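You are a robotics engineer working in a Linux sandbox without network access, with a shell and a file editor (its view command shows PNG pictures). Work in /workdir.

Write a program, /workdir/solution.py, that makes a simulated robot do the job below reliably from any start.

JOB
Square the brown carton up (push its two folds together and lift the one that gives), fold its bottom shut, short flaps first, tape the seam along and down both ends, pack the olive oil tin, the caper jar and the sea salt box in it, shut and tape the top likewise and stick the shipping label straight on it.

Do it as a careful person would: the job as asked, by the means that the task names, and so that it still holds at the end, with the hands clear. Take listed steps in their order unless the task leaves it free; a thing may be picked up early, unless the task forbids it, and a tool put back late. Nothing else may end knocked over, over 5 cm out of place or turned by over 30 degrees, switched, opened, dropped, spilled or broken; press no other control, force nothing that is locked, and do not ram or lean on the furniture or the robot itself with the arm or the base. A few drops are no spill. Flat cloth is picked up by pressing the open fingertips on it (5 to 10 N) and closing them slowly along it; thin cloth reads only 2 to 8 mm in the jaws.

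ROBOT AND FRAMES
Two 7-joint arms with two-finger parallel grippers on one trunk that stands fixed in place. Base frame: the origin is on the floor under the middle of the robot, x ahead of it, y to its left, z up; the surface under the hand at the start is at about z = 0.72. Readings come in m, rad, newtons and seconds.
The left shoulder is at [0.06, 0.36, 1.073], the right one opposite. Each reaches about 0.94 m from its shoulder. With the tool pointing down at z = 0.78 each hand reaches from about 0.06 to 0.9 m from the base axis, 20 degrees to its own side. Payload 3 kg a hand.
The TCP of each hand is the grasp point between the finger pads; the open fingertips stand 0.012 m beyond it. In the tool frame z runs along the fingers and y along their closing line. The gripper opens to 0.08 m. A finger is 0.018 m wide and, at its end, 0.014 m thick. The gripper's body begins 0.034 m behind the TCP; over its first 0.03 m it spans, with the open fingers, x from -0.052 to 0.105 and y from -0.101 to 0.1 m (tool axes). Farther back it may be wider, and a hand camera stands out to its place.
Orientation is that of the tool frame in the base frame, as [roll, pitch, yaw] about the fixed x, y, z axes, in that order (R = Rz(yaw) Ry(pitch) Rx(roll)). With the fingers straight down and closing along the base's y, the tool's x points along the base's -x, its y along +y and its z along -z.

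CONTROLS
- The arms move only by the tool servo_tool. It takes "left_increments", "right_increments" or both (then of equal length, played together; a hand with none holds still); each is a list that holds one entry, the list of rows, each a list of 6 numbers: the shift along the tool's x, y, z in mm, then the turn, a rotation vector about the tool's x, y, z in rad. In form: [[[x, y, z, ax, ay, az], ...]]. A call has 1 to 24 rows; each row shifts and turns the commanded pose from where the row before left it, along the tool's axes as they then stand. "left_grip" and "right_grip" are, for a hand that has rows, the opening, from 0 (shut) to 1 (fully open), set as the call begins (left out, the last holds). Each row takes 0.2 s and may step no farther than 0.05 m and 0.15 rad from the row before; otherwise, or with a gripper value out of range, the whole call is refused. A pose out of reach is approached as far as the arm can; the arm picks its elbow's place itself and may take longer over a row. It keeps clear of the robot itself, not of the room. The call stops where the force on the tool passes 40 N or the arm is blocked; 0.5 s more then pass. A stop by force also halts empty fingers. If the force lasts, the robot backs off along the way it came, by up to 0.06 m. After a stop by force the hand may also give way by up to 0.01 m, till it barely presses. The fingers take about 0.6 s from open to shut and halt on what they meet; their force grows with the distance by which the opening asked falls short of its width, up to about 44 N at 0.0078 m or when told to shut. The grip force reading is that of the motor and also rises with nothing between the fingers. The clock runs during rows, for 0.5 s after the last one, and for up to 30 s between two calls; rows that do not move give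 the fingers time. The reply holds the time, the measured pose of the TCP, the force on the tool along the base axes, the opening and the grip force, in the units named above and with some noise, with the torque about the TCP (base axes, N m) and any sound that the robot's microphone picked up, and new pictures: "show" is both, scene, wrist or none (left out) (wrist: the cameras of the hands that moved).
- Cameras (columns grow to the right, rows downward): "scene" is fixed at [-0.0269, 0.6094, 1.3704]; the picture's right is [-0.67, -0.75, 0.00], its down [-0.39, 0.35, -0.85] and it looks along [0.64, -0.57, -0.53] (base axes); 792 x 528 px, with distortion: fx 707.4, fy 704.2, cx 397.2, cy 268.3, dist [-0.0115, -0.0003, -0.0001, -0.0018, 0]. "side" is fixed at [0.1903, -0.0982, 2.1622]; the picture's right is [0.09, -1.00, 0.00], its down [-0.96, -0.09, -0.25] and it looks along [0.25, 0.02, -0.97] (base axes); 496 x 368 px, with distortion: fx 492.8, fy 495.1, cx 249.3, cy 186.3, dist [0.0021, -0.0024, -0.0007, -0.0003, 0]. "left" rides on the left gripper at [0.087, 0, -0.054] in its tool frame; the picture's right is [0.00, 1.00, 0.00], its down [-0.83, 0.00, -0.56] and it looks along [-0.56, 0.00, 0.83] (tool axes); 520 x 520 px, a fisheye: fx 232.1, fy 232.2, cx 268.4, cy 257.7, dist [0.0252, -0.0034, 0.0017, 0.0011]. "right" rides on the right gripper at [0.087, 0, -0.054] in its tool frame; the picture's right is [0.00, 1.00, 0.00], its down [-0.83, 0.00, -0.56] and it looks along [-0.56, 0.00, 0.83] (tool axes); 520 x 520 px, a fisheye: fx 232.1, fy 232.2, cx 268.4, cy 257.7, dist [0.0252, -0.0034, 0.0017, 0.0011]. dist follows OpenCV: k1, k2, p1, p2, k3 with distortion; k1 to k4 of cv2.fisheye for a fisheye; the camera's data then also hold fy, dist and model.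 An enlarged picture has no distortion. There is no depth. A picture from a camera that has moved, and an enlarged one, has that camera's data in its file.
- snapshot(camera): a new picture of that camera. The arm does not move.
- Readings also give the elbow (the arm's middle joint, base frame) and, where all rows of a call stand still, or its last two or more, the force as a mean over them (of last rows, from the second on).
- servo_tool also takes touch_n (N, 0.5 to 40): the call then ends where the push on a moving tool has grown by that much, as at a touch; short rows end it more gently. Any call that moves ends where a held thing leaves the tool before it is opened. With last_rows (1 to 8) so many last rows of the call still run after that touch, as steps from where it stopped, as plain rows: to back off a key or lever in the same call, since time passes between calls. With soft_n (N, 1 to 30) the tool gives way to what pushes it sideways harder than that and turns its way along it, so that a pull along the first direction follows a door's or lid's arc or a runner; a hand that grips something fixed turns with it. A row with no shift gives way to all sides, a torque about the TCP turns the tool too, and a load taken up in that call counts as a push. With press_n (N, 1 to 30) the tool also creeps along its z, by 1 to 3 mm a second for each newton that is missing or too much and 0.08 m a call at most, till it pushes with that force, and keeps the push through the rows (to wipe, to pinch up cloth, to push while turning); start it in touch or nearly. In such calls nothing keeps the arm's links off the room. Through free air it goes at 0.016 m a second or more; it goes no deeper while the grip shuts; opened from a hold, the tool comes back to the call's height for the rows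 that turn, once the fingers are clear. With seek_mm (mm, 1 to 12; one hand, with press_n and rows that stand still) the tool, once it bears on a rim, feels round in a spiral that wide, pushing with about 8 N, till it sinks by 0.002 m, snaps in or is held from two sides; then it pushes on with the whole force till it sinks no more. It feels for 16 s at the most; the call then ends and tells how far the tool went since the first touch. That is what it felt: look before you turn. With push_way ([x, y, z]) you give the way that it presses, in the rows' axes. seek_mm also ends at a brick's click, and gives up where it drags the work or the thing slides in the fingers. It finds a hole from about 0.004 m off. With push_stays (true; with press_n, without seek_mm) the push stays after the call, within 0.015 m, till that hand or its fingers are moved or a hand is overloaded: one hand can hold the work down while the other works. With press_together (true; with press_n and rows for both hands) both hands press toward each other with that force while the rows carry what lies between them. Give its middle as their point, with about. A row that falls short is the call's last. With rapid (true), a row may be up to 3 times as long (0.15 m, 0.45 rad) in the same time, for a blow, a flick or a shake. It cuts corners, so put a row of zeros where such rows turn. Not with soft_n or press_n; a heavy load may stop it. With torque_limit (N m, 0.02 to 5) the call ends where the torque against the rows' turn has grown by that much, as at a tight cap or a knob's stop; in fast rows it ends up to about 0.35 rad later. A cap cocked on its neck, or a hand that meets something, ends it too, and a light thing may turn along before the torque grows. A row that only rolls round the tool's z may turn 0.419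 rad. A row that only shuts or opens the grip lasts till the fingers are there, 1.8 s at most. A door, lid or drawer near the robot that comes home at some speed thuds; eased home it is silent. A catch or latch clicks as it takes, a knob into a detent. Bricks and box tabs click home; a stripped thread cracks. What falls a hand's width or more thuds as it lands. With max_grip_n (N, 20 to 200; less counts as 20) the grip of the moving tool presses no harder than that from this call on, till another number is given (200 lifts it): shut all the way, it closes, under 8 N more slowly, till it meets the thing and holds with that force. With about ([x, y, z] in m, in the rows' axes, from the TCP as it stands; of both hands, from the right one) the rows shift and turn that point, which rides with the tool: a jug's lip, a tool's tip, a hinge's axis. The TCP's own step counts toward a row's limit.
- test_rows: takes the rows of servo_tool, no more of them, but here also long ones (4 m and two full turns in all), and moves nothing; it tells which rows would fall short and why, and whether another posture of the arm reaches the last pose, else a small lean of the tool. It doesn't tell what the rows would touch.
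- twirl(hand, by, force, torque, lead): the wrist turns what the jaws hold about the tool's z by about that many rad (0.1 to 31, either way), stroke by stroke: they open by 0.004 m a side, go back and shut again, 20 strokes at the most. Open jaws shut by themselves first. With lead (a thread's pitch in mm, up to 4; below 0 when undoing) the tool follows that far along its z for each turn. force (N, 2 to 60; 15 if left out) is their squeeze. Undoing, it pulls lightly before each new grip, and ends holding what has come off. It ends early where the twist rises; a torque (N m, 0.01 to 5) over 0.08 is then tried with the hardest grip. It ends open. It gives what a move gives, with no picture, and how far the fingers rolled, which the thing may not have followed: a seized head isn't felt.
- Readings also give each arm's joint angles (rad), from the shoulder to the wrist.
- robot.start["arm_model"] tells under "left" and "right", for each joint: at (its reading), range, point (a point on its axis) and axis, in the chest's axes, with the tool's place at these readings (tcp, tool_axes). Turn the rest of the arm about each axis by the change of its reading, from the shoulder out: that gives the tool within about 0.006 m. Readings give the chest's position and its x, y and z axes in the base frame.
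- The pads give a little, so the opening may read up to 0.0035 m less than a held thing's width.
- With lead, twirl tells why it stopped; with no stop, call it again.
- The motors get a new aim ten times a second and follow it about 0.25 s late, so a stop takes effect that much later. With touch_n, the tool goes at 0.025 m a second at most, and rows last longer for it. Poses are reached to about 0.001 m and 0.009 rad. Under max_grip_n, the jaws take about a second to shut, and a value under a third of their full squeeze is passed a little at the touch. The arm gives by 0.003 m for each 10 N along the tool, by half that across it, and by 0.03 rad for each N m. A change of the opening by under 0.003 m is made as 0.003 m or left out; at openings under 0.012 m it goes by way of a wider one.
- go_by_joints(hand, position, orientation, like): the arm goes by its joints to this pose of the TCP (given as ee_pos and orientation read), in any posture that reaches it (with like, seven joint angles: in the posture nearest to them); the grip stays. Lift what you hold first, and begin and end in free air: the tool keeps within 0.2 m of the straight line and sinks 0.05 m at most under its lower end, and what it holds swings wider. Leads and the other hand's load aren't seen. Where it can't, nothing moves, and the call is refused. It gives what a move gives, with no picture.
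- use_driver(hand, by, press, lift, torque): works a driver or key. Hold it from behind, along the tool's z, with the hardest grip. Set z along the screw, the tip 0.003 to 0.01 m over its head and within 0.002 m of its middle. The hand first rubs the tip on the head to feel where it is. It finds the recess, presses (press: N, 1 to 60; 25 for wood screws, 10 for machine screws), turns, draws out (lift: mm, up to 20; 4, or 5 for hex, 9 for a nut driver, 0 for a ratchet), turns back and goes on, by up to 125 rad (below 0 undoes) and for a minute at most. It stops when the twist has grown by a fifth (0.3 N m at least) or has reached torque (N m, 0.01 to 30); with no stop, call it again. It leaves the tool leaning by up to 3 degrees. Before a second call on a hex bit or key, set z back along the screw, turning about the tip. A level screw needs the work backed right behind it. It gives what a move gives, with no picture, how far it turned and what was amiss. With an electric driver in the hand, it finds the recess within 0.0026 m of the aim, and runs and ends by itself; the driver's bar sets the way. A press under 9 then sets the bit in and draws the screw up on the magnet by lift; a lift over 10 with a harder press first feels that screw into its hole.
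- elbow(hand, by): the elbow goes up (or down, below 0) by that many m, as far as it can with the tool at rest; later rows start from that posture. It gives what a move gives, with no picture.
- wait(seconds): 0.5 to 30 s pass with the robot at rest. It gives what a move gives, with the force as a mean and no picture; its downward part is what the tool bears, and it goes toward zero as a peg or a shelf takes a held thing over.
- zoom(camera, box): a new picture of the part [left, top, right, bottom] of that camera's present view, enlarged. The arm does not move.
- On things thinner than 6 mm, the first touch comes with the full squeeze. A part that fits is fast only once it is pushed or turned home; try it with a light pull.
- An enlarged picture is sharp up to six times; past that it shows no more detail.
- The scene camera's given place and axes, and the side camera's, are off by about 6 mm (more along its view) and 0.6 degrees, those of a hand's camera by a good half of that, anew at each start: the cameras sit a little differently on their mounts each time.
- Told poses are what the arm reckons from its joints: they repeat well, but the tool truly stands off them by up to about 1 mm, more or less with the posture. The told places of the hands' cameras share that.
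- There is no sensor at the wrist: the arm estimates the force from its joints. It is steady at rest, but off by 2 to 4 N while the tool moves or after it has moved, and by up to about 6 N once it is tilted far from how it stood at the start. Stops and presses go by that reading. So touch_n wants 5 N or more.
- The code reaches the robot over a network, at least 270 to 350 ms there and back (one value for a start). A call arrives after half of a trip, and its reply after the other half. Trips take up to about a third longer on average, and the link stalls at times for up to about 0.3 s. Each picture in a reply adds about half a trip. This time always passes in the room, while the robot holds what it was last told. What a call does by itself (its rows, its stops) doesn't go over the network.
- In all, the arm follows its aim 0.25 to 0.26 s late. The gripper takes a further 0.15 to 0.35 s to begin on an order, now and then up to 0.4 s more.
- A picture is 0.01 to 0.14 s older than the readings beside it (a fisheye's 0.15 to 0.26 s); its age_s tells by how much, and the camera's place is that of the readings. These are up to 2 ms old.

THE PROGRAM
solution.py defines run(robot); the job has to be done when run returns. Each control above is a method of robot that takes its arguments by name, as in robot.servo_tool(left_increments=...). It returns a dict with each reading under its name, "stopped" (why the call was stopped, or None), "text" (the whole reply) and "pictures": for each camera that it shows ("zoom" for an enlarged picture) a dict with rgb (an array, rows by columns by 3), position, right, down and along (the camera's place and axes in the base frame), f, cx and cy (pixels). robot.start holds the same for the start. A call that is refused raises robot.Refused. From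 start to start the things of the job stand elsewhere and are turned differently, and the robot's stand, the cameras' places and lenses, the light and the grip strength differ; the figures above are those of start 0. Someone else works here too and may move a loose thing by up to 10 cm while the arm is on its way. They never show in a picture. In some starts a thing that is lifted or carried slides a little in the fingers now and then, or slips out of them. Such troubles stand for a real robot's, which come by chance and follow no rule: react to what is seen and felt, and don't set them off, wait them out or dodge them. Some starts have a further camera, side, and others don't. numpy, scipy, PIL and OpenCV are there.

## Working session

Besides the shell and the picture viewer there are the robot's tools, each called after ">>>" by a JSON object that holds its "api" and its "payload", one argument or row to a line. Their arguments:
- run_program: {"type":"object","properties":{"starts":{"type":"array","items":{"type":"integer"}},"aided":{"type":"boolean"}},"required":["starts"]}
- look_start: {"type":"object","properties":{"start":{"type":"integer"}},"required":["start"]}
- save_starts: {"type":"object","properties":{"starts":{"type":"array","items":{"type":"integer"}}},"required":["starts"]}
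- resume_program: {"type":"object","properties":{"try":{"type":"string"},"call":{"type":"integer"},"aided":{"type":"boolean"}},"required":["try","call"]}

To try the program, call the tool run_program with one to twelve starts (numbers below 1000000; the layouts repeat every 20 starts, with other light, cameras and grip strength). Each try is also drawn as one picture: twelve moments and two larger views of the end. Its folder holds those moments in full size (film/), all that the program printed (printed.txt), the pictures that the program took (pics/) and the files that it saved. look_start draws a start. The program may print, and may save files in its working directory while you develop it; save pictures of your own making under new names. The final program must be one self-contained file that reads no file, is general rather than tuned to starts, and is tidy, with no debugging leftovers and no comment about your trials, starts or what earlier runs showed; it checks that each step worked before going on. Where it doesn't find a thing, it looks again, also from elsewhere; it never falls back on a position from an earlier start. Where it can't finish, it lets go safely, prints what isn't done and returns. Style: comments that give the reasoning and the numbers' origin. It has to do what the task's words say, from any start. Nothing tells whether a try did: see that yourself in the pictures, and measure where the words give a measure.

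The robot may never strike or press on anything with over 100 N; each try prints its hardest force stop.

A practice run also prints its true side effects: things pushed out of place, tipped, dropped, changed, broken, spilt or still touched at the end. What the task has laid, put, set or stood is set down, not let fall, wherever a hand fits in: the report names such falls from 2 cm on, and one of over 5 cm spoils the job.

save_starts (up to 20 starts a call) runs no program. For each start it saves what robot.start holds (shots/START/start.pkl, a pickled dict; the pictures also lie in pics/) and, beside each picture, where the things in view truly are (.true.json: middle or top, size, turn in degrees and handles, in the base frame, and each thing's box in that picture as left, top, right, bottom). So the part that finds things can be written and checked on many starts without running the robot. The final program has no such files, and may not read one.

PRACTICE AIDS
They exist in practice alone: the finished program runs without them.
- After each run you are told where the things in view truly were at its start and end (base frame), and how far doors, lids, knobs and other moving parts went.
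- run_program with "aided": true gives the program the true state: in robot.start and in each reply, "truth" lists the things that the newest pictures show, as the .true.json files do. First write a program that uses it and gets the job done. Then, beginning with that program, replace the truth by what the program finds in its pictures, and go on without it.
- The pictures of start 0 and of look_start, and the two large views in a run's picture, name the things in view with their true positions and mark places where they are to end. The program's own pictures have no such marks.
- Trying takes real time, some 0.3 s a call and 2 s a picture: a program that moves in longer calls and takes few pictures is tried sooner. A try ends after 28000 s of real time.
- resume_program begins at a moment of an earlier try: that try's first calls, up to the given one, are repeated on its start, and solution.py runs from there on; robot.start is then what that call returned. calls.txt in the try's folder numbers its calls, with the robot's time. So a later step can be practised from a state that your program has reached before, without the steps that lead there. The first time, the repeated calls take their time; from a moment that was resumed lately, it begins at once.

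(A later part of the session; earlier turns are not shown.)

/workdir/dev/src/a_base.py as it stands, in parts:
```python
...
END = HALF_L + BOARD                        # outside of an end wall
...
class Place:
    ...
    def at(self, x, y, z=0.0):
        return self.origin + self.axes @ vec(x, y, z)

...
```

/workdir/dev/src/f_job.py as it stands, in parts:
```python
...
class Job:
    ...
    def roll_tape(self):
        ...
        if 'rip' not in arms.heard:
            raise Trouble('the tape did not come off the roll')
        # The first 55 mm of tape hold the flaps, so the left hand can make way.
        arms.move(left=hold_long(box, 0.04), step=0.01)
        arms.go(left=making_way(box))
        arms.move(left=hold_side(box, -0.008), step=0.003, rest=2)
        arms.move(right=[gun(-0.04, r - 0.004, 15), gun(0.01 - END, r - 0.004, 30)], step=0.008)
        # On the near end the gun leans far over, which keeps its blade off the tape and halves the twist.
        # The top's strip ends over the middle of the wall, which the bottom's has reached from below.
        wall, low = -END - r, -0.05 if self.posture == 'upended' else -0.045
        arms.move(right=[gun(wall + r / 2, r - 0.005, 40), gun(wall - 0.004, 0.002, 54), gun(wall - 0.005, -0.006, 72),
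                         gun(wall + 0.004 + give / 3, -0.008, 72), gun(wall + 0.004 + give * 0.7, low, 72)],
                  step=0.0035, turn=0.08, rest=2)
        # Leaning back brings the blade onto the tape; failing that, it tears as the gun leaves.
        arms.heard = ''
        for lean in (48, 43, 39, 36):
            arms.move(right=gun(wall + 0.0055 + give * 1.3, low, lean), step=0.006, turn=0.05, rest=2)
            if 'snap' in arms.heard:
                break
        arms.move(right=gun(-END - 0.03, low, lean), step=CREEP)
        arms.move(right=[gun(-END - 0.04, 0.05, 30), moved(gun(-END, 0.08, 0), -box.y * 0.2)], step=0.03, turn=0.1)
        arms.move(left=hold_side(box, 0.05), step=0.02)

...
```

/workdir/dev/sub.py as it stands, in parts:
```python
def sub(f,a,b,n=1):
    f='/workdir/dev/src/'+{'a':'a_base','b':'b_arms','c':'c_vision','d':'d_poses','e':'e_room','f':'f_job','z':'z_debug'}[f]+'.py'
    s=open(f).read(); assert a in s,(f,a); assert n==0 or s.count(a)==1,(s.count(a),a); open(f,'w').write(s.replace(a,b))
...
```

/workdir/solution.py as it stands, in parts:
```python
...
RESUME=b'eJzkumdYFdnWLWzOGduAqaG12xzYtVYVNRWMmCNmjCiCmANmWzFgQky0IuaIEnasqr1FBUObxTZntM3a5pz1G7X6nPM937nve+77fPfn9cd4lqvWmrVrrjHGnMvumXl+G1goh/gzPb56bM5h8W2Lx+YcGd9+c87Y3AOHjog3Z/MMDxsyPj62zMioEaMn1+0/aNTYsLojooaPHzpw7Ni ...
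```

```bash
cd /workdir/dev; grep -n "def laying_way" -B2 -A45 src/d_poses.py; cat sub.py
```

```text
273-
274-
275:def laying_way(box):
276-    """The hand's way down with the label and off it. It hangs at 47 degrees, so its far end touches first."""
277-    def at(x, z, pitch):
278-        return label_pinch(label_spot(box), x, 0, z, pitch)
279-    return ([at(-0.067, 0.11, 35), at(-0.067, 0.069, 35), at(-0.078, 0.054, 35), at(-0.086, 0.038, 40),
280-             at(-0.089, 0.025, 48), at(-0.088, 0.017, 55)],
281-            [at(-0.118, 0.02, 55), at(-0.135, 0.035, 55), at(-0.135, 0.1, 70)])
282-
283-
284-def label_presses(box):
285-    return [top_grip(label_spot(box).shifted(x, 0), RIM_UPRIGHT - 0.003, 0) for x in (-0.019, -0.057, -0.09)]
def sub(f,a,b,n=1):
    f='/workdir/dev/src/'+{'a':'a_base','b':'b_arms','c':'c_vision','d':'d_poses','e':'e_room','f':'f_job','z':'z_debug'}[f]+'.py'
    s=open(f).read(); assert a in s,(f,a); assert n==0 or s.count(a)==1,(s.count(a),a); open(f,'w').write(s.replace(a,b))
def between(f,a,b,new):
    f='/workdir/dev/src/'+{'a':'a_base','b':'b_arms','c':'c_vision','d':'d_poses','e':'e_room','f':'f_job','z':'z_debug'}[f]+'.py'
    s=open(f).read(); assert s.count(a)==1,(s.count(a),a); i=s.index(a); j=s.index(b,i) if b else len(s); open(f,'w').write(s[:i]+new+s[j:])
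```

```bash
cd /workdir/dev; cat > /tmp/e.py <<'E'
from sub import *
sub('f',"""        # The top's strip ends over the middle of the wall, which the bottom's has reached from below.
        wall, low = -END - r, -0.05 if self.posture == 'upended' else -0.045
""","""        # The top's strip ends over the middle of the wall, which the bottom's has reached from below.
        wall, low = -END - r, -0.05 if self.posture == 'upended' else -0.039
""")
sub('f',"if 'snap' in arms.heard:","if arms.heard.endswith('snap'):")
sub('d',"at(-0.089, 0.025, 48), at(-0.088, 0.017, 55)],","at(-0.089, 0.028, 48), at(-0.088, 0.022, 55)],")
sub('d',"[at(-0.118, 0.02, 55),","[at(-0.118, 0.023, 55),")
E
PYTHONPATH=.:$PYTHONPATH python /tmp/e.py; grep -n "heard" src/*.py; ./B 102_start162 14; grep -h "heard" ../runs/102_start162/*.txt | tail -20; ls ../runs/102_start162 | head -50
```

```text
src/b_arms.py:126:        self.robot, self.reading, self.heard, self.wide = robot, {}, '', False
src/b_arms.py:137:        self.heard += ''.join(line for line in reply['text'].splitlines() if line.startswith('heard'))
src/f_job.py:763:        arms.heard = ''
src/f_job.py:773:        if 'rip' not in arms.heard:
src/f_job.py:787:        arms.heard = ''
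src/f_job.py:790:            if arms.heard.endswith('snap'):
src/z_debug.py:31:    if control in('snapshot','zoom'): ex=[l for l in ex if l.startswith('heard')]
resume 102_start162 call 342
  #140 servo heard: snap
  #400 servo heard: snap, rip, snap, rip
  #402 servo heard: snap
calls.txt
film
film.png
fits.txt
log.txt
pics
printed.txt
q.txt
solution.py
state0.pkl
state1.pkl
state10.pkl
state11.pkl
state12.pkl
state13.pkl
state14.pkl
state15.pkl
state2.pkl
state3.pkl
state4.pkl
state5.pkl
state6.pkl
state7.pkl
state8.pkl
state9.pkl
v003l.json
v003l.png
v004r.json
v004r.png
v007l.json
v007l.png
v008r.json
v008r.png
v010l.json
v010l.png
v011r.json
v011r.png
v013l.json
v013l.png
v014r.json
v014r.png
v021l.json
v021l.png
v022r.json
v022r.png
v024l.json
v024l.png
v025r.json
v025r.png
v027l.json
```

>>> {"api": "resume_program", "payload": {
  "try": "102_start162",
  "call": 342,
  "aided": true
}}

```text
start 162: the program ran to its end; ended at 1120 s after 135 calls; force stops 0; side effects: none; picture: runs/104_start162/film.png
truly, at the start (base frame, m): brown carton middle [0.532, -0.028, 0.722], turned -72.0 degrees; olive oil tin middle [0.485, 0.247, 0.74], turned 9.0 degrees; brown carton inside top [0.49, -0.042, 0.793], turned -72.0 degrees; caper jar middle [0.587, 0.157, 0.753], turned -26.0 degrees; sea salt box middle [0.831, 0.198, 0.74], turned 160.0 degrees; shipping label middle [0.747, 0.074, 0.795], turned -87.0 degrees; brown carton back bottom flap middle [0.493, -0.188, 0.731], turned to 0.0 degrees (shut 90.0, open 0.0); brown carton right bottom flap middle [0.507, -0.22, 0.724], turned to -0.0 degrees (shut 90.0, open 0.0); brown carton back wall middle [0.575, -0.161, 0.731], turned to 178.0 degrees (shut 90.0, open 0.0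); brown carton right wall middle [0.586, -0.195, 0.724], turned to 2.0 degrees (shut 90.0, open 0.0); brown carton front bottom flap middle [0.45, -0.054, 0.722], turned to 0.0 degrees (shut 90.0, open 0.0); brown carton back top flap middle [0.657, -0.135, 0.731], turned to 0.0 degrees (shut 90.0, open 0.0); brown carton left bottom flap middle [0.443, -0.02, 0.728], turned to 0.0 degrees (shut 90.0, open 0.0); brown carton right top flap middle [0.664, -0.17, 0.724], turned to -0.0 degrees (shut 90.0, open 0.0); green lid middle [0.563, 0.365, 0.732], turned -90.0 degrees; brown carton left wall middle [0.521, 0.005, 0.728], turned to 2.0 degrees (shut 90.0, open 0.0)
truly, at the end (base frame, m): brown carton middle [0.473, -0.186, 0.772], turned 41.0 degrees; olive oil tin middle [0.542, -0.219, 0.747], turned 41.0 degrees; brown carton inside top [0.52, -0.241, 0.728], turned 41.0 degrees; caper jar middle [0.472, -0.284, 0.76], turned -61.0 degrees; sea salt box middle [0.523, -0.233, 0.787], turned -138.0 degrees; shipping label middle [0.497, -0.211, 0.825], turned -49.0 degrees; brown carton back top flap middle [0.546, -0.267, 0.823], turned to 90.2 degrees (shut 90.0, open 0.0); brown carton front top flap middle [0.497, -0.213, 0.823], turned to 90.2 degrees (shut 90.0, open 0.0); brown carton left top flap middle [0.467, -0.286, 0.819], turned to 89.9 degrees (shut 90.0, open 0.0); brown carton right top flap middle [0.575, -0.194, 0.819], turned to 89.9 degrees (shut 90.0, open 0.0); brown carton back wall middle [0.569, -0.294, 0.772], turned to 91.1 degrees (shut 90.0, open 0.0); red tape gun middle [0.635, -0.366, 0.749], turned 12.0 degrees; brown carton left wall middle [0.44, -0.31, 0.772], turned to 88.9 degrees (shut 90.0, open 0.0); brown carton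 right wall middle [0.602, -0.17, 0.772], turned to 88.9 degrees (shut 90.0, open 0.0); brown carton back bottom flap middle [0.546, -0.267, 0.722], turned to 90.0 degrees (shut 90.0, open 0.0); brown carton front bottom flap middle [0.497, -0.213, 0.722], turned to 90.0 degrees (shut 90.0, open 0.0)
truly, parts that move: brown carton back bottom flap turns from 90 (shut) to 0 (open) degrees: 0 at the start, -1.3 to 90.4 on the way, 90 at the end; brown carton right bottom flap turns from 90 (shut) to 0 (open) degrees: -0 at the start, -0 to 148.1 on the way, 89.7 at the end; brown carton back wall turns from 90 (shut) to 0 (open) degrees: 178 at the start, 81.7 to 178 on the way, 91.1 at the end; brown carton right wall turns from 90 (shut) to 0 (open) degrees: 2 at the start, 2 to 98.3 on the way, 88.9 at the end; brown carton front bottom flap turns from 90 (shut) to 0 (open) degrees: 0 at the start, -0.3 to 90.4 on the way, 90 at the end; brown carton back top flap turns from 90 (shut) to 0 (open) degrees: 0 at the start, -138.4 to 90.4 on the way, 90.2 at the end; brown carton left bottom flap turns from 90 (shut) to 0 (open) degrees: 0 at the start, 0 to 138.1 on the way, 89.7 at the end; brown carton right top flap turns from 90 (shut) to 0 (open) degrees: -0 at the start, -3.8 to 97.9 on the way, 89.9 at the end
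```

```bash
cd /workdir/runs/104_start162; cat printed.txt | tail -30; grep heard log.txt; ls; cd ../../dev; cat Q; cat S
```

```text
  #402 servo heard: snap
calls.txt
film
film.png
fits.txt
log.txt
pics
printed.txt
q.txt
solution.py
state14.pkl
state15.pkl
v347l.json
v347l.png
v366r.json
v366r.png
v370r.json
v370r.png
v373r.json
v373r.png
v375r.json
v375r.png
v380r.json
v380r.png
v382r.json
v382r.png
v386r.json
v386r.png
v419l.json
v419l.png
v420r.json
v420r.png
v424l.json
v424l.png
v425r.json
v425r.png
v428l.json
v428l.png
v429r.json
v429r.png
v437l.json
v437l.png
v438r.json
v438r.png
v443l.json
v443l.png
v455l.json
v455l.png
v458l.json
v458l.png
v476l.json
v476l.png
v477r.json
v477r.png
#!/usr/bin/env python3
"""Q run start from to [L|R]: readings"""
import sys,re
r,s,a,b=sys.argv[1:5]; h=sys.argv[5] if len(sys.argv)>5 else 'L'
for l in open(f'/workdir/runs/{int(r):03d}_start{s}/q.txt'):
    n=int(l.split()[0])
    if int(a)<=n<=int(b):
        head,rest=l.split(' L(',1); L,R=rest.split(' R(')
        print(head,'('+(L if h=='L' else R).strip())
#!/bin/bash
# S run: one line of events for each start
for d in /workdir/runs/$1_start*; do echo -n "== ${d##*start}: "; grep -v "moved .*->\|^\[\| see \|hover\|plan_\|find_\|refit\|  cal\|gun lifted\|gun after\|label None\|lies v.* 0\.0\|test_ \|FORCE.*(-\?[0-9]*,-\?2[0-9]," $d/log.txt | sed 's/ servo heard//; s/rip/r/g; s/snap/S/g; s/; the commanded.*//; s/^ *//' | cut -c1-130 | tr '\n' ';' ; echo; done
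```

View /workdir/runs/104_start162/film.png

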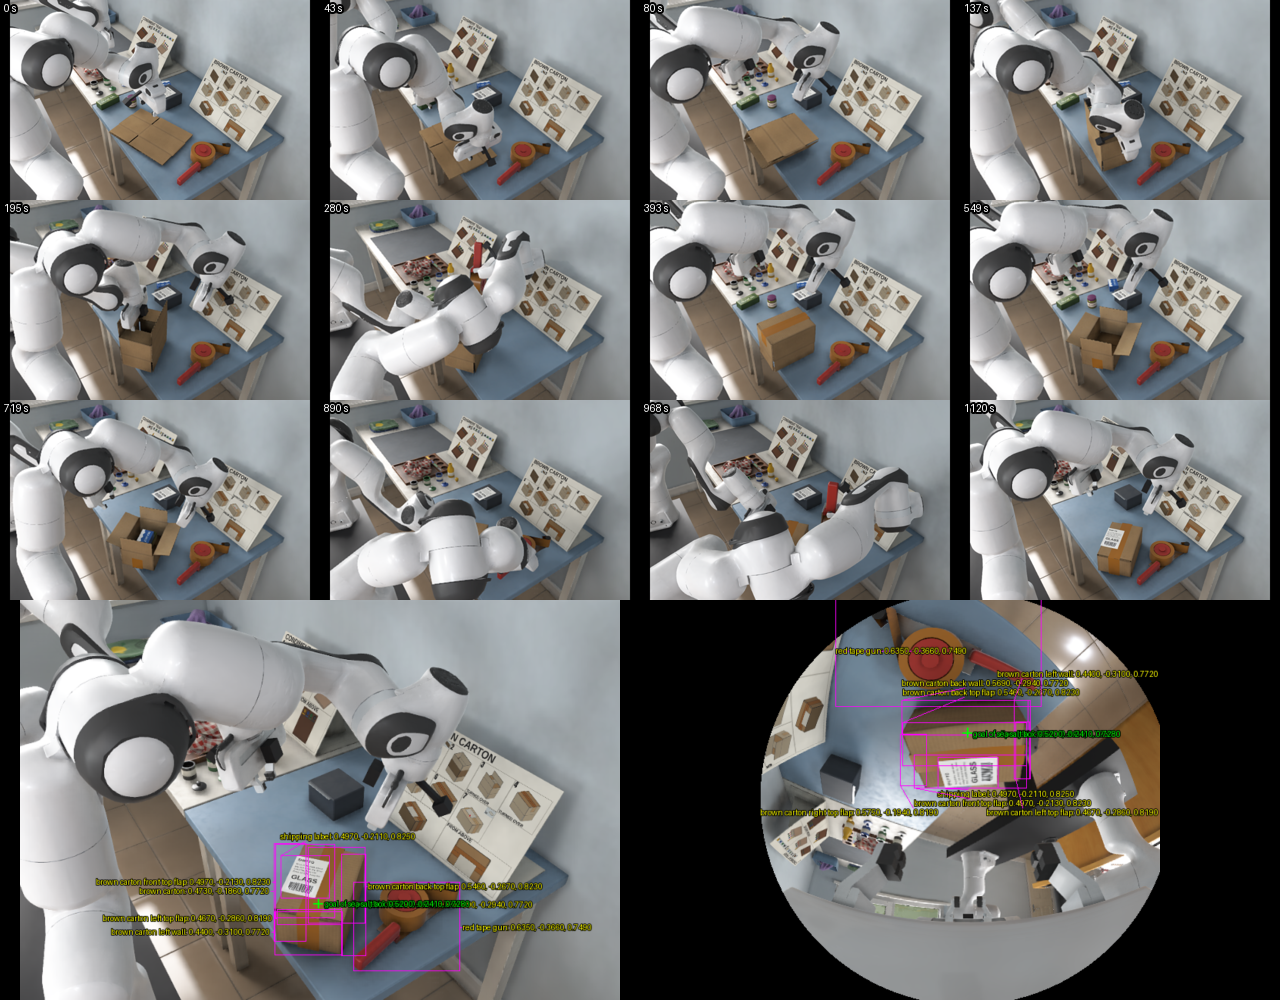

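```bash
cd /workdir
echo "--- last tries"; for n in 099 100 101 102 103 104; do d=$(ls -d runs/${n}_start* | head -1); echo "$n: $(ls -d runs/${n}_start* | wc -l) start(s), resume build: $(grep -c "^RESUME=b" $d/solution.py), $(stat -c %y $d/calls.txt | cut -c1-19)"; done
echo "--- batch 102 copies"; md5sum runs/102_start*/solution.py | cut -d' ' -f1 | sort | uniq -c
echo "--- present solution.py"; stat -c %y solution.py; grep -c "^RESUME=b" solution.py; cmp solution.py runs/104_start162/solution.py && echo same as 104
echo "--- truth / file use in the 102 program"; grep -n "truth\|open(\|pickle\|imread\|imwrite\|^def run" runs/102_start162/solution.py | cut -c1-220
echo "--- debug part"; cat dev/src/z_debug.py
echo "--- events of 102"; dev/S 102
```

```text
--- last tries
099: 12 start(s), resume build: 0, 1970-01-01 00:00:00
100: 1 start(s), resume build: 1, 1970-01-01 00:00:00
101: 1 start(s), resume build: 1, 1970-01-01 00:00:00
102: 12 start(s), resume build: 0, 1970-01-01 00:00:00
103: 1 start(s), resume build: 1, 1970-01-01 00:00:00
104: 1 start(s), resume build: 1, 1970-01-01 00:00:00
--- batch 102 copies
     12 c0003cb07021317e74e6cd20a7927926
--- present solution.py
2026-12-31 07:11:25.244541770 +0000
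1
same as 104
--- truth / file use in the 102 program
2548:def run(robot):
2560:import sys, json, pickle, base64, traceback, time, zlib
2562:class D: log=None; n=0; truth={}; first={}; pics=0; last=[]; t0=0
2564:    if D.log is None: D.log=open('log.txt','w')
2586:    for t in r.get('truth',[]) or []: D.truth[t['name']]=t
2592:        with open('q.txt','a') as f:
2600:    old=D.truth; D.truth={}
2601:    v=_view(self,hand); name=f'v{D.n:03d}{hand[0]}'; v.name=name; v.truth=D.truth; D.truth={**old,**D.truth}
2602:    cv2.imwrite(name+'.png',v.picture['rgb'][...,::-1])
2603:    json.dump({**{k:np.asarray(x).tolist() for k,x in v.picture.items() if k!='rgb'},'hand':hand,'mount':v.eye.mount.tolist(),'cast':v.eye.cast.tolist(),'level':v.eye.table_level,'truth':v.truth},open(name+'.json','
2604:    for n,t in v.truth.items():
2620:    numbers,agree=_locate(self,posture,guess,views); T={k:t for v in views for k,t in v.truth.items()}
2621:    with open('fits.txt','a') as f: f.write(json.dumps([[k for k,p in POSTURES.items() if p is posture][0],list(guess),[v.name for v in views],list(numbers),agree])+'\n')
2626:    t=D.truth.get(n)
2660:    l=_lot(self); t=D.truth.get('shipping label',{})
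2664:    t=[t for t in job.arms.call('snapshot',camera='scene').get('truth',[]) or [] if t['name']=='red tape gun']
2679:        r=self.arms.call('snapshot',camera=c); cv2.imwrite(f'y{D.pics}_{c}.png',r['pictures'][c]['rgb'][...,::-1])
2682:def run(robot):
2685:        S=pickle.loads(zlib.decompress(base64.b64decode(RESUME))); first=S['k']; D.n+=S['n']; vars(job).update(dec(S['job'])); job.arms.aim=S['aim']; job.gun_home=job.gun_home or job.room.gun
2691:            pickle.dump(dict(k=k,n=D.n,aim=job.arms.aim,job=enc({a:v for a,v in vars(job).items() if a not in('arms','clouds','last_views')})),open(f'state{k}.pkl','wb'))
2695:                print('  cal',carton_error(job.carton_blocks(),job.box.yaw,D.truth,True),[fm(e.mount*1000,1) for e in job.eyes.values()],fp(job.box))
2699:        for c in ('scene',*HANDS): cv2.imwrite(f'z_{c}.png',robot.snapshot(camera=c)['pictures'][c]['rgb'][...,::-1])
--- debug part

# ================================================================ DEV ONLY
import sys, json, pickle, base64, traceback, time, zlib
np.set_printoptions(precision=1, suppress=True, linewidth=200)
class D: log=None; n=0; truth={}; first={}; pics=0; last=[]; t0=0
def print(*a):
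    if D.log is None: D.log=open('log.txt','w')
    D.log.write(' '.join(str(x) for x in a)+'\n'); D.log.flush()
def fm(v,k=0): return '('+','.join(f'{x:.{k}f}' for x in v)+')'
def fp(p): return 'None' if p is None else ('(%.0f,%.0f,%.1f)'%(p.origin[0]*1000,p.origin[1]*1000,p.yaw) if isinstance(p,Place) else str(p))
def enc(o):
    if isinstance(o,(Place,Eye,Room)): return {'__c':type(o).__name__,**{k:enc(v) for k,v in vars(o).items()}}
    if isinstance(o,dict): return {k:enc(v) for k,v in o.items()}
    if type(o) in (list,tuple): return type(o)(enc(v) for v in o)
    if isinstance(o,np.ndarray) and o.size>3000: return o.astype(np.float16)
    return o
def dec(o):
    if isinstance(o,dict) and '__c' in o:
        x=object.__new__(globals()[o['__c']]); vars(x).update({k:dec(v) for k,v in o.items() if k!='__c'}); return x
    if isinstance(o,dict): return {k:dec(v) for k,v in o.items()}
    if type(o) in (list,tuple): return type(o)(dec(v) for v in o)
    if isinstance(o,np.ndarray) and o.dtype==np.float16: return o.astype(float)
    return o
_call=Arms.call
def call(self,control,**kw):
    D.n+=1
    try: r=_call(self,control,**kw)
    except Trouble as t: D.n-=1; print('  REFUSED',str(t)[:200]); raise
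    for t in r.get('truth',[]) or []: D.truth[t['name']]=t
    ex=[l for l in r['text'].split('\n') if l and not l.startswith(('stops so far','clock','left_','right_','chest','camera','picture')) and 'joints allow' not in l and 'every row' not in l]
    if control in('snapshot','zoom'): ex=[l for l in ex if l.startswith('heard')]
    ex=[l for l in ex if set(l[6:].replace(',',' ').split())!={'rip'}]
    if ex: print(f'  #{D.n}',control[:5],' | '.join(ex)[:260])
    if 'left_ee_pos' in r:
        with open('q.txt','a') as f:
            f.write(f"{D.n} {r['clock']:.0f} {control[:5]} "+' '.join(f"{h[0].upper()}{fm(np.array(r[h+'_ee_pos'])*1000)} F{fm(r[h+'_contact_force'])} o{r[h+'_opening']*1000:.1f} q{fm(r[h+'_joint angles'],2)}" for h in HANDS)+'\n')
        for h in HANDS:
            if np.linalg.norm(r[h+'_contact_force'])>26: print(f'  #{D.n} FORCE',h,fm(r[h+'_contact_force']))
    return r
Arms.call=call
_view=Job.view
def view(self,hand):
    old=D.truth; D.truth={}
    v=_view(self,hand); name=f'v{D.n:03d}{hand[0]}'; v.name=name; v.truth=D.truth; D.truth={**old,**D.truth}
    cv2.imwrite(name+'.png',v.picture['rgb'][...,::-1])
    json.dump({**{k:np.asarray(x).tolist() for k,x in v.picture.items() if k!='rgb'},'hand':hand,'mount':v.eye.mount.tolist(),'cast':v.eye.cast.tolist(),'level':v.eye.table_level,'truth':v.truth},open(name+'.json','w'))
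    for n,t in v.truth.items():
        if n in (*GOODS,'red tape gun','brown carton') and 'centre' in t:
            if n in D.first and math.dist(D.first[n],t['centre'])>0.006 and n!='brown carton': print(f'  #{D.n} moved {n} {fm(np.array(D.first[n])*1000)}->{fm(np.array(t["centre"])*1000)} yaw{t["yaw"]} tilt{t["tilt"]}')
            D.first[n]=t['centre']
    return v
Job.view=view
def carton_error(blocks,yaw,T,lying):
    walls=blocks[::3]; mid=walls[:,0]+walls[:,1:].sum(1)/2; es=[]
    for n in ('brown carton','brown carton back wall','brown carton left wall','brown carton right wall'):
        if n in T:
            d=mid-T[n]['centre']; es.append(d[np.argmin(np.linalg.norm(d,axis=1))])
    s='e'+fm(np.mean(es,0)*1000,1)+'max%.1f'%(np.linalg.norm(es,axis=1).max()*1000) if es else ''
    if 'brown carton' in T: s+=' dyaw%.1f'%wrap(yaw-T['brown carton']['yaw'],period=90)
    return s+' '+' '.join(''.join(w[0] if w!='back' else 'k' for w in k.split()[2:])+f"={T[k]['now']:.0f}" for k in sorted(T) if 'now' in T[k] and 'carton' in k and abs(T[k]['now'])>2.5 and 'back wall' not in k and 'right wall' not in k)
_locate=Job.locate
def locate(self,posture,guess,views):
    numbers,agree=_locate(self,posture,guess,views); T={k:t for v in views for k,t in v.truth.items()}
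    with open('fits.txt','a') as f: f.write(json.dumps([[k for k,p in POSTURES.items() if p is posture][0],list(guess),[v.name for v in views],list(numbers),agree])+'\n')
    print(f'  #{D.n} see {fp(Place(*numbers[:3]))} d{fm((numbers-guess)[:2]*1000)} {fm(numbers[3:])} a{agree:.2f}',carton_error(posture.model(numbers),numbers[2],T,False))
    return numbers,agree
Job.locate=locate
def thing_error(p,n):
    t=D.truth.get(n)
    if not p or not t or 'centre' not in t: return ''
    off={'red tape gun':('handles',7,0),'shipping label':('centre',0,90)}.get(n,('centre',0,0)); c=t[off[0]]; c=c[0] if off[0]=='handles' else c
    e=Place(c[0],c[1],t['yaw']+off[2]).local(p.origin)*1000
    return 'e(%.1f,%.1f,%.1f)'%(e[0]-off[1]+5.5*(n==TIN),e[1],0 if n==JAR else wrap(p.yaw-t['yaw']-off[2],period=360 if n in(TIN,'red tape gun') else 180))
def logged(name,thing=None):
    f=globals()[name]
    def g(*a,**k):
        t=time.process_time(); r=f(*a,**k); t=time.process_time()-t
        if isinstance(r,Plan): print(f'  {name} {fp(r.choice)} {r.blocking or ""} {t:.1f}s')
        else: n=thing or a[0]; print(f'  {name} {n[-3:]} {fp(r)}',thing_error(r,n))
        return r
    g.__name__=name; globals()[name]=g
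for _n in [n for n in globals() if n.startswith('plan_') and n not in('plan_pick','plan_dragging')]+['find_good']: logged(_n)
_refit=refit
def refit(model,place,tint,a,b):
    ag=fit(model,place.numbers,(0.005,0.005,4),[b],tint); r=_refit(model,place,tint,a,b); n='red tape gun' if tint=='red' else tint if isinstance(tint,str) else SALT; print('  refit',b.name,fp(r),thing_error(r,n),'a%.2f d%.1f'%(ag[1],Place(*ag[0]).apart(place)*1000)); return r
logged('find_gun','red tape gun'); logged('find_overturned_gun','red tape gun'); logged('find_label','shipping label')
_cover=tape_cover
def tape_cover(box,views):
    r=_cover(box,views); print('  tape',fm(r,3),views[0].name); return r
_bare=bare_share
_check=Job.check_carton
def check_carton(self,*hands):
    global fit
    f=fit
    def g(model,guess,spread,views,*a,**k):
        n,agree=f(model,guess,spread,views,*a,**k); print('  hover',views[0].name,fm((n-guess)[:2]*1000,1),'%.1f a%.2f b%.2f'%(n[2]-guess[2],agree,_bare(model(guess),views))); return n,agree
    fit=g
    try: _check(self,*hands)
    finally: fit=f
Job.check_carton=check_carton
_lot=Job.label_on_top
def label_on_top(self):
    l=_lot(self); t=D.truth.get('shipping label',{})
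    print('  label',l and (fm(self.box.local(l.origin)[:2]*1000,1),round(wrap(l.yaw-self.box.yaw,period=180),1)),t and 'true '+fm(self.box.local(t['centre'])*1000,1)+' %.0f tilt %s'%(wrap(t['yaw']+90-self.box.yaw,period=180),t['tilt'])); return l
Job.label_on_top=label_on_top
def gun_state(job,tag):
    t=[t for t in job.arms.call('snapshot',camera='scene').get('truth',[]) or [] if t['name']=='red tape gun']
    if t and 'handles' in t[0]:
        p,R=job.arms.pose(RIGHT); A=R@GUN_GRASP[1].T; o=p-A@GUN_GRASP[0]; r=job.arms.reading
        print('  gun',tag,'handle',fm(A.T@(t[0]['handles'][0]-o)*1000-(7,0,0),1),'centre',fm(A.T@(t[0]['centre']-o)*1000,1),'ff%.0f o%.1f'%(r['right_finger_force'],r['right_opening']*1000))
_roll=Job.roll_tape
def roll_tape(self):
    gun_state(self,'lifted')
    try: _roll(self)
    finally: gun_state(self,'after')
Job.roll_tape=roll_tape
_do=Job.let_go
def let_go(self):
    if sys.exc_info()[2] is None: return _do(self)
    D.pics+=1; print(f'  TROUBLE{D.pics} #{D.n}',''.join(f'{f.name}:{f.lineno} ' for f in traceback.extract_tb(sys.exc_info()[2])[1:]))
    for c in ('scene',*HANDS):
        r=self.arms.call('snapshot',camera=c); cv2.imwrite(f'y{D.pics}_{c}.png',r['pictures'][c]['rgb'][...,::-1])
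    _do(self)
Job.let_go=let_go
def run(robot):
    job=Job(robot); first=0
    if 'RESUME' in globals():
        S=pickle.loads(zlib.decompress(base64.b64decode(RESUME))); first=S['k']; D.n+=S['n']; vars(job).update(dec(S['job'])); job.arms.aim=S['aim']; job.gun_home=job.gun_home or job.room.gun
        if 9<=first<=11: job.see_carton()
    try:
        for k,(name,step) in enumerate(job.steps()):
            if k<first: continue
            if k>=globals().get('LAST',99): break
            pickle.dump(dict(k=k,n=D.n,aim=job.arms.aim,job=enc({a:v for a,v in vars(job).items() if a not in('arms','clouds','last_views')})),open(f'state{k}.pkl','wb'))
            print(f"[{k}] {name} #{D.n} t{job.arms.reading['clock']:.0f}")
            job.do(name,step)
            if k==0:
                print('  cal',carton_error(job.carton_blocks(),job.box.yaw,D.truth,True),[fm(e.mount*1000,1) for e in job.eyes.values()],fp(job.box))
        print('DONE',f"t{job.arms.reading['clock']:.0f}")
    except Exception as e:
        print('FAILED',f'#{D.n}',repr(e)[:300]); print(''.join(f'{f.name}:{f.lineno} ' for f in traceback.extract_tb(e.__traceback__)))
        for c in ('scene',*HANDS): cv2.imwrite(f'z_{c}.png',robot.snapshot(camera=c)['pictures'][c]['rgb'][...,::-1])
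_lies=Job.label_lies
def label_lies(self):
    o=View.sample
    def s(v,*a):
        c,f=o(v,*a); print('  lies',v.name,'%.2f of %d'%(c[f].mean(),f.sum())); return c,f
    View.sample=s
    try: return _lies(self)
    finally: View.sample=o
Job.label_lies=label_lies
--- events of 102
== 161: #160: S;tape (1.000,0.064,0.064) v177l;#400: r, r, S, r;#402: S;tape (1.000,0.072,0.072) v419l;lies v460l 0.13 of 77;label ('(0.4,36.2)', 0.1) true (2.8,37.9,2.1) -0 tilt 0;DONE t1133;
== 162: #140: S;tape (1.000,0.066,0.068) v157l;REFUSED go_by_joints was refused: it found no way there; nothing moved;#400: S, r, S, r;#402: S;tape (1.000,0.072,0.072) v417l;lies v453l 0.33 of 77;label ('(4.2,37.6)', -0.4) true (4.1,35.4,2.1) -1 tilt 0;DONE t1116;
== 165: #135: thud | stopped in row 5 (right hand): the held thing left the tool;shutting and taping the bottom: stopped in row 5 (right hand): the held thing left the tool;TROUBLE1 #136 shut_and_tape:2457 roll_tape:2671 roll_tape:2378 go:425 move:414 ;#223: S;tape (1.000,0.066,0.066) v240l;#463: S, r, S, r;#465: S;tape (1.000,0.072,0.072) v481l;label ('(5.5,36.1)', 0.3) true (5.9,35.6,2.1) 0 tilt 0;DONE t1236;
== 169: #173: S;#183 servo stopped in row 12 (right hand): the force on the tool changed by as much as was asked;tape (1.000,0.068,0.066) v190l;#431: S, r;#433: S;tape (1.000,0.072,0.072) v448l;label ('(-0.5,35.3)', -0.2) true (1.2,33.1,2.1) -0 tilt 0;DONE t1195;
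== 172: #169: S;tape (1.000,0.068,0.066) v186l;#435: r, r, S, r;#437: S;tape (1.000,0.072,0.072) v454l;label ('(1.9,34.6)', 0.4) true (0.7,33.5,2.1) 0 tilt 1;DONE t1202;
== 174: #102 FORCE left (-0,0,29);shutting and taping the bottom: the long flaps jam;TROUBLE1 #102 shut_and_tape:2449 fold_long:2240 ;#193: S;tape (1.000,0.068,0.066) v210l;#472: S, r, S, r;#474: S;tape (1.000,0.072,0.072) v489l;label ('(-1.1,35.5)', -0.0) true (0.1,33.8,2.1) -0 tilt 0;DONE t1321;
== 176: #161: S;tape (1.000,0.068,0.068) v178l;#275 servo stopped in row 3 (left hand): the held thing left the tool;packing the caper jar: stopped in row 3 (left hand): the held thing left the tool;TROUBLE1 #275 <lambda>:2541 pack:1949 take:1856 move:414 ;#427: r, r, S, r;#429: S;tape (1.000,0.072,0.072) v446l;label ('(1.9,36.4)', 0.2) true (3.1,34.3,2.1) -0 tilt 0;DONE t1196;
== 177: #174: S;tape (1.000,0.064,0.066) v191l;#267 servo stopped in row 18 (left hand): the force on the tool changed by as much as was asked;#287 servo stopped in row 1 (left hand): the held thing left the tool;packing the caper jar: stopped in row 1 (left hand): the held thing left the tool;TROUBLE1 #287 <lambda>:2541 pack:1950 put:1871 move:414 ;#442: r, r, S, r;#444: S;tape (1.000,0.072,0.072) v461l;label ('(1.6,38.1)', -0.1) true (2.9,38.1,2.1) -0 tilt 0;DONE t1233;
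== 178: #166: S;tape (1.000,0.066,0.066) v183l;#405: r, r, S, r;#407: S;tape (1.000,0.072,0.072) v424l;label ('(2.2,36.7)', -0.0) true (2.9,34.5,2.1) 0 tilt 0;DONE t1168;
== 179: #152: S;tape (1.000,0.066,0.066) v169l;#416: S, r, S, r;#418: S;tape (1.000,0.072,0.072) v434l;label ('(5.7,38.7)', -0.0) true (7.0,36.3,2.1) -0 tilt 0;DONE t1192;
== 182: #154: S;tape (1.000,0.066,0.068) v171l;packing the caper jar: the caper jar has been moved;TROUBLE1 #282 <lambda>:2541 pack:1949 take:1850 ;#435: S, r, S, r;#437: S;tape (1.000,0.072,0.072) v453l;label ('(1.1,37.2)', 0.1) true (0.9,35.2,2.1) 0 tilt 0;DONE t1228;
== 184: #153: S;tape (1.000,0.066,0.068) v170l;standing it on its bottom: the carton seems to have been moved;#413: r, r, S, r;#415: S;tape (1.000,0.072,0.072) v433l;label ('(6.4,37.0)', 0.1) true (6.5,35.6,2.1) -1 tilt 0;DONE t1155;
```

```bash
cd /workdir && cp runs/102_start162/solution.py solution.py && md5sum solution.py runs/102_start162/solution.py; echo "resume blob: $(grep -c '^RESUME=b' solution.py)"; echo "'truth' in the control code (before the debug part): $(sed '/DEV ONLY/,$d' solution.py | grep -c truth)"; echo "DONE in batch 102: $(grep -l '^DONE' runs/102_start*/log.txt | wc -l) of $(ls -d runs/102_start* | wc -l)"
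```

```text
c0003cb07021317e74e6cd20a7927926  solution.py
c0003cb07021317e74e6cd20a7927926  runs/102_start162/solution.py
resume blob: 0
'truth' in the control code (before the debug part): 0
DONE in batch 102: 12 of 12
```

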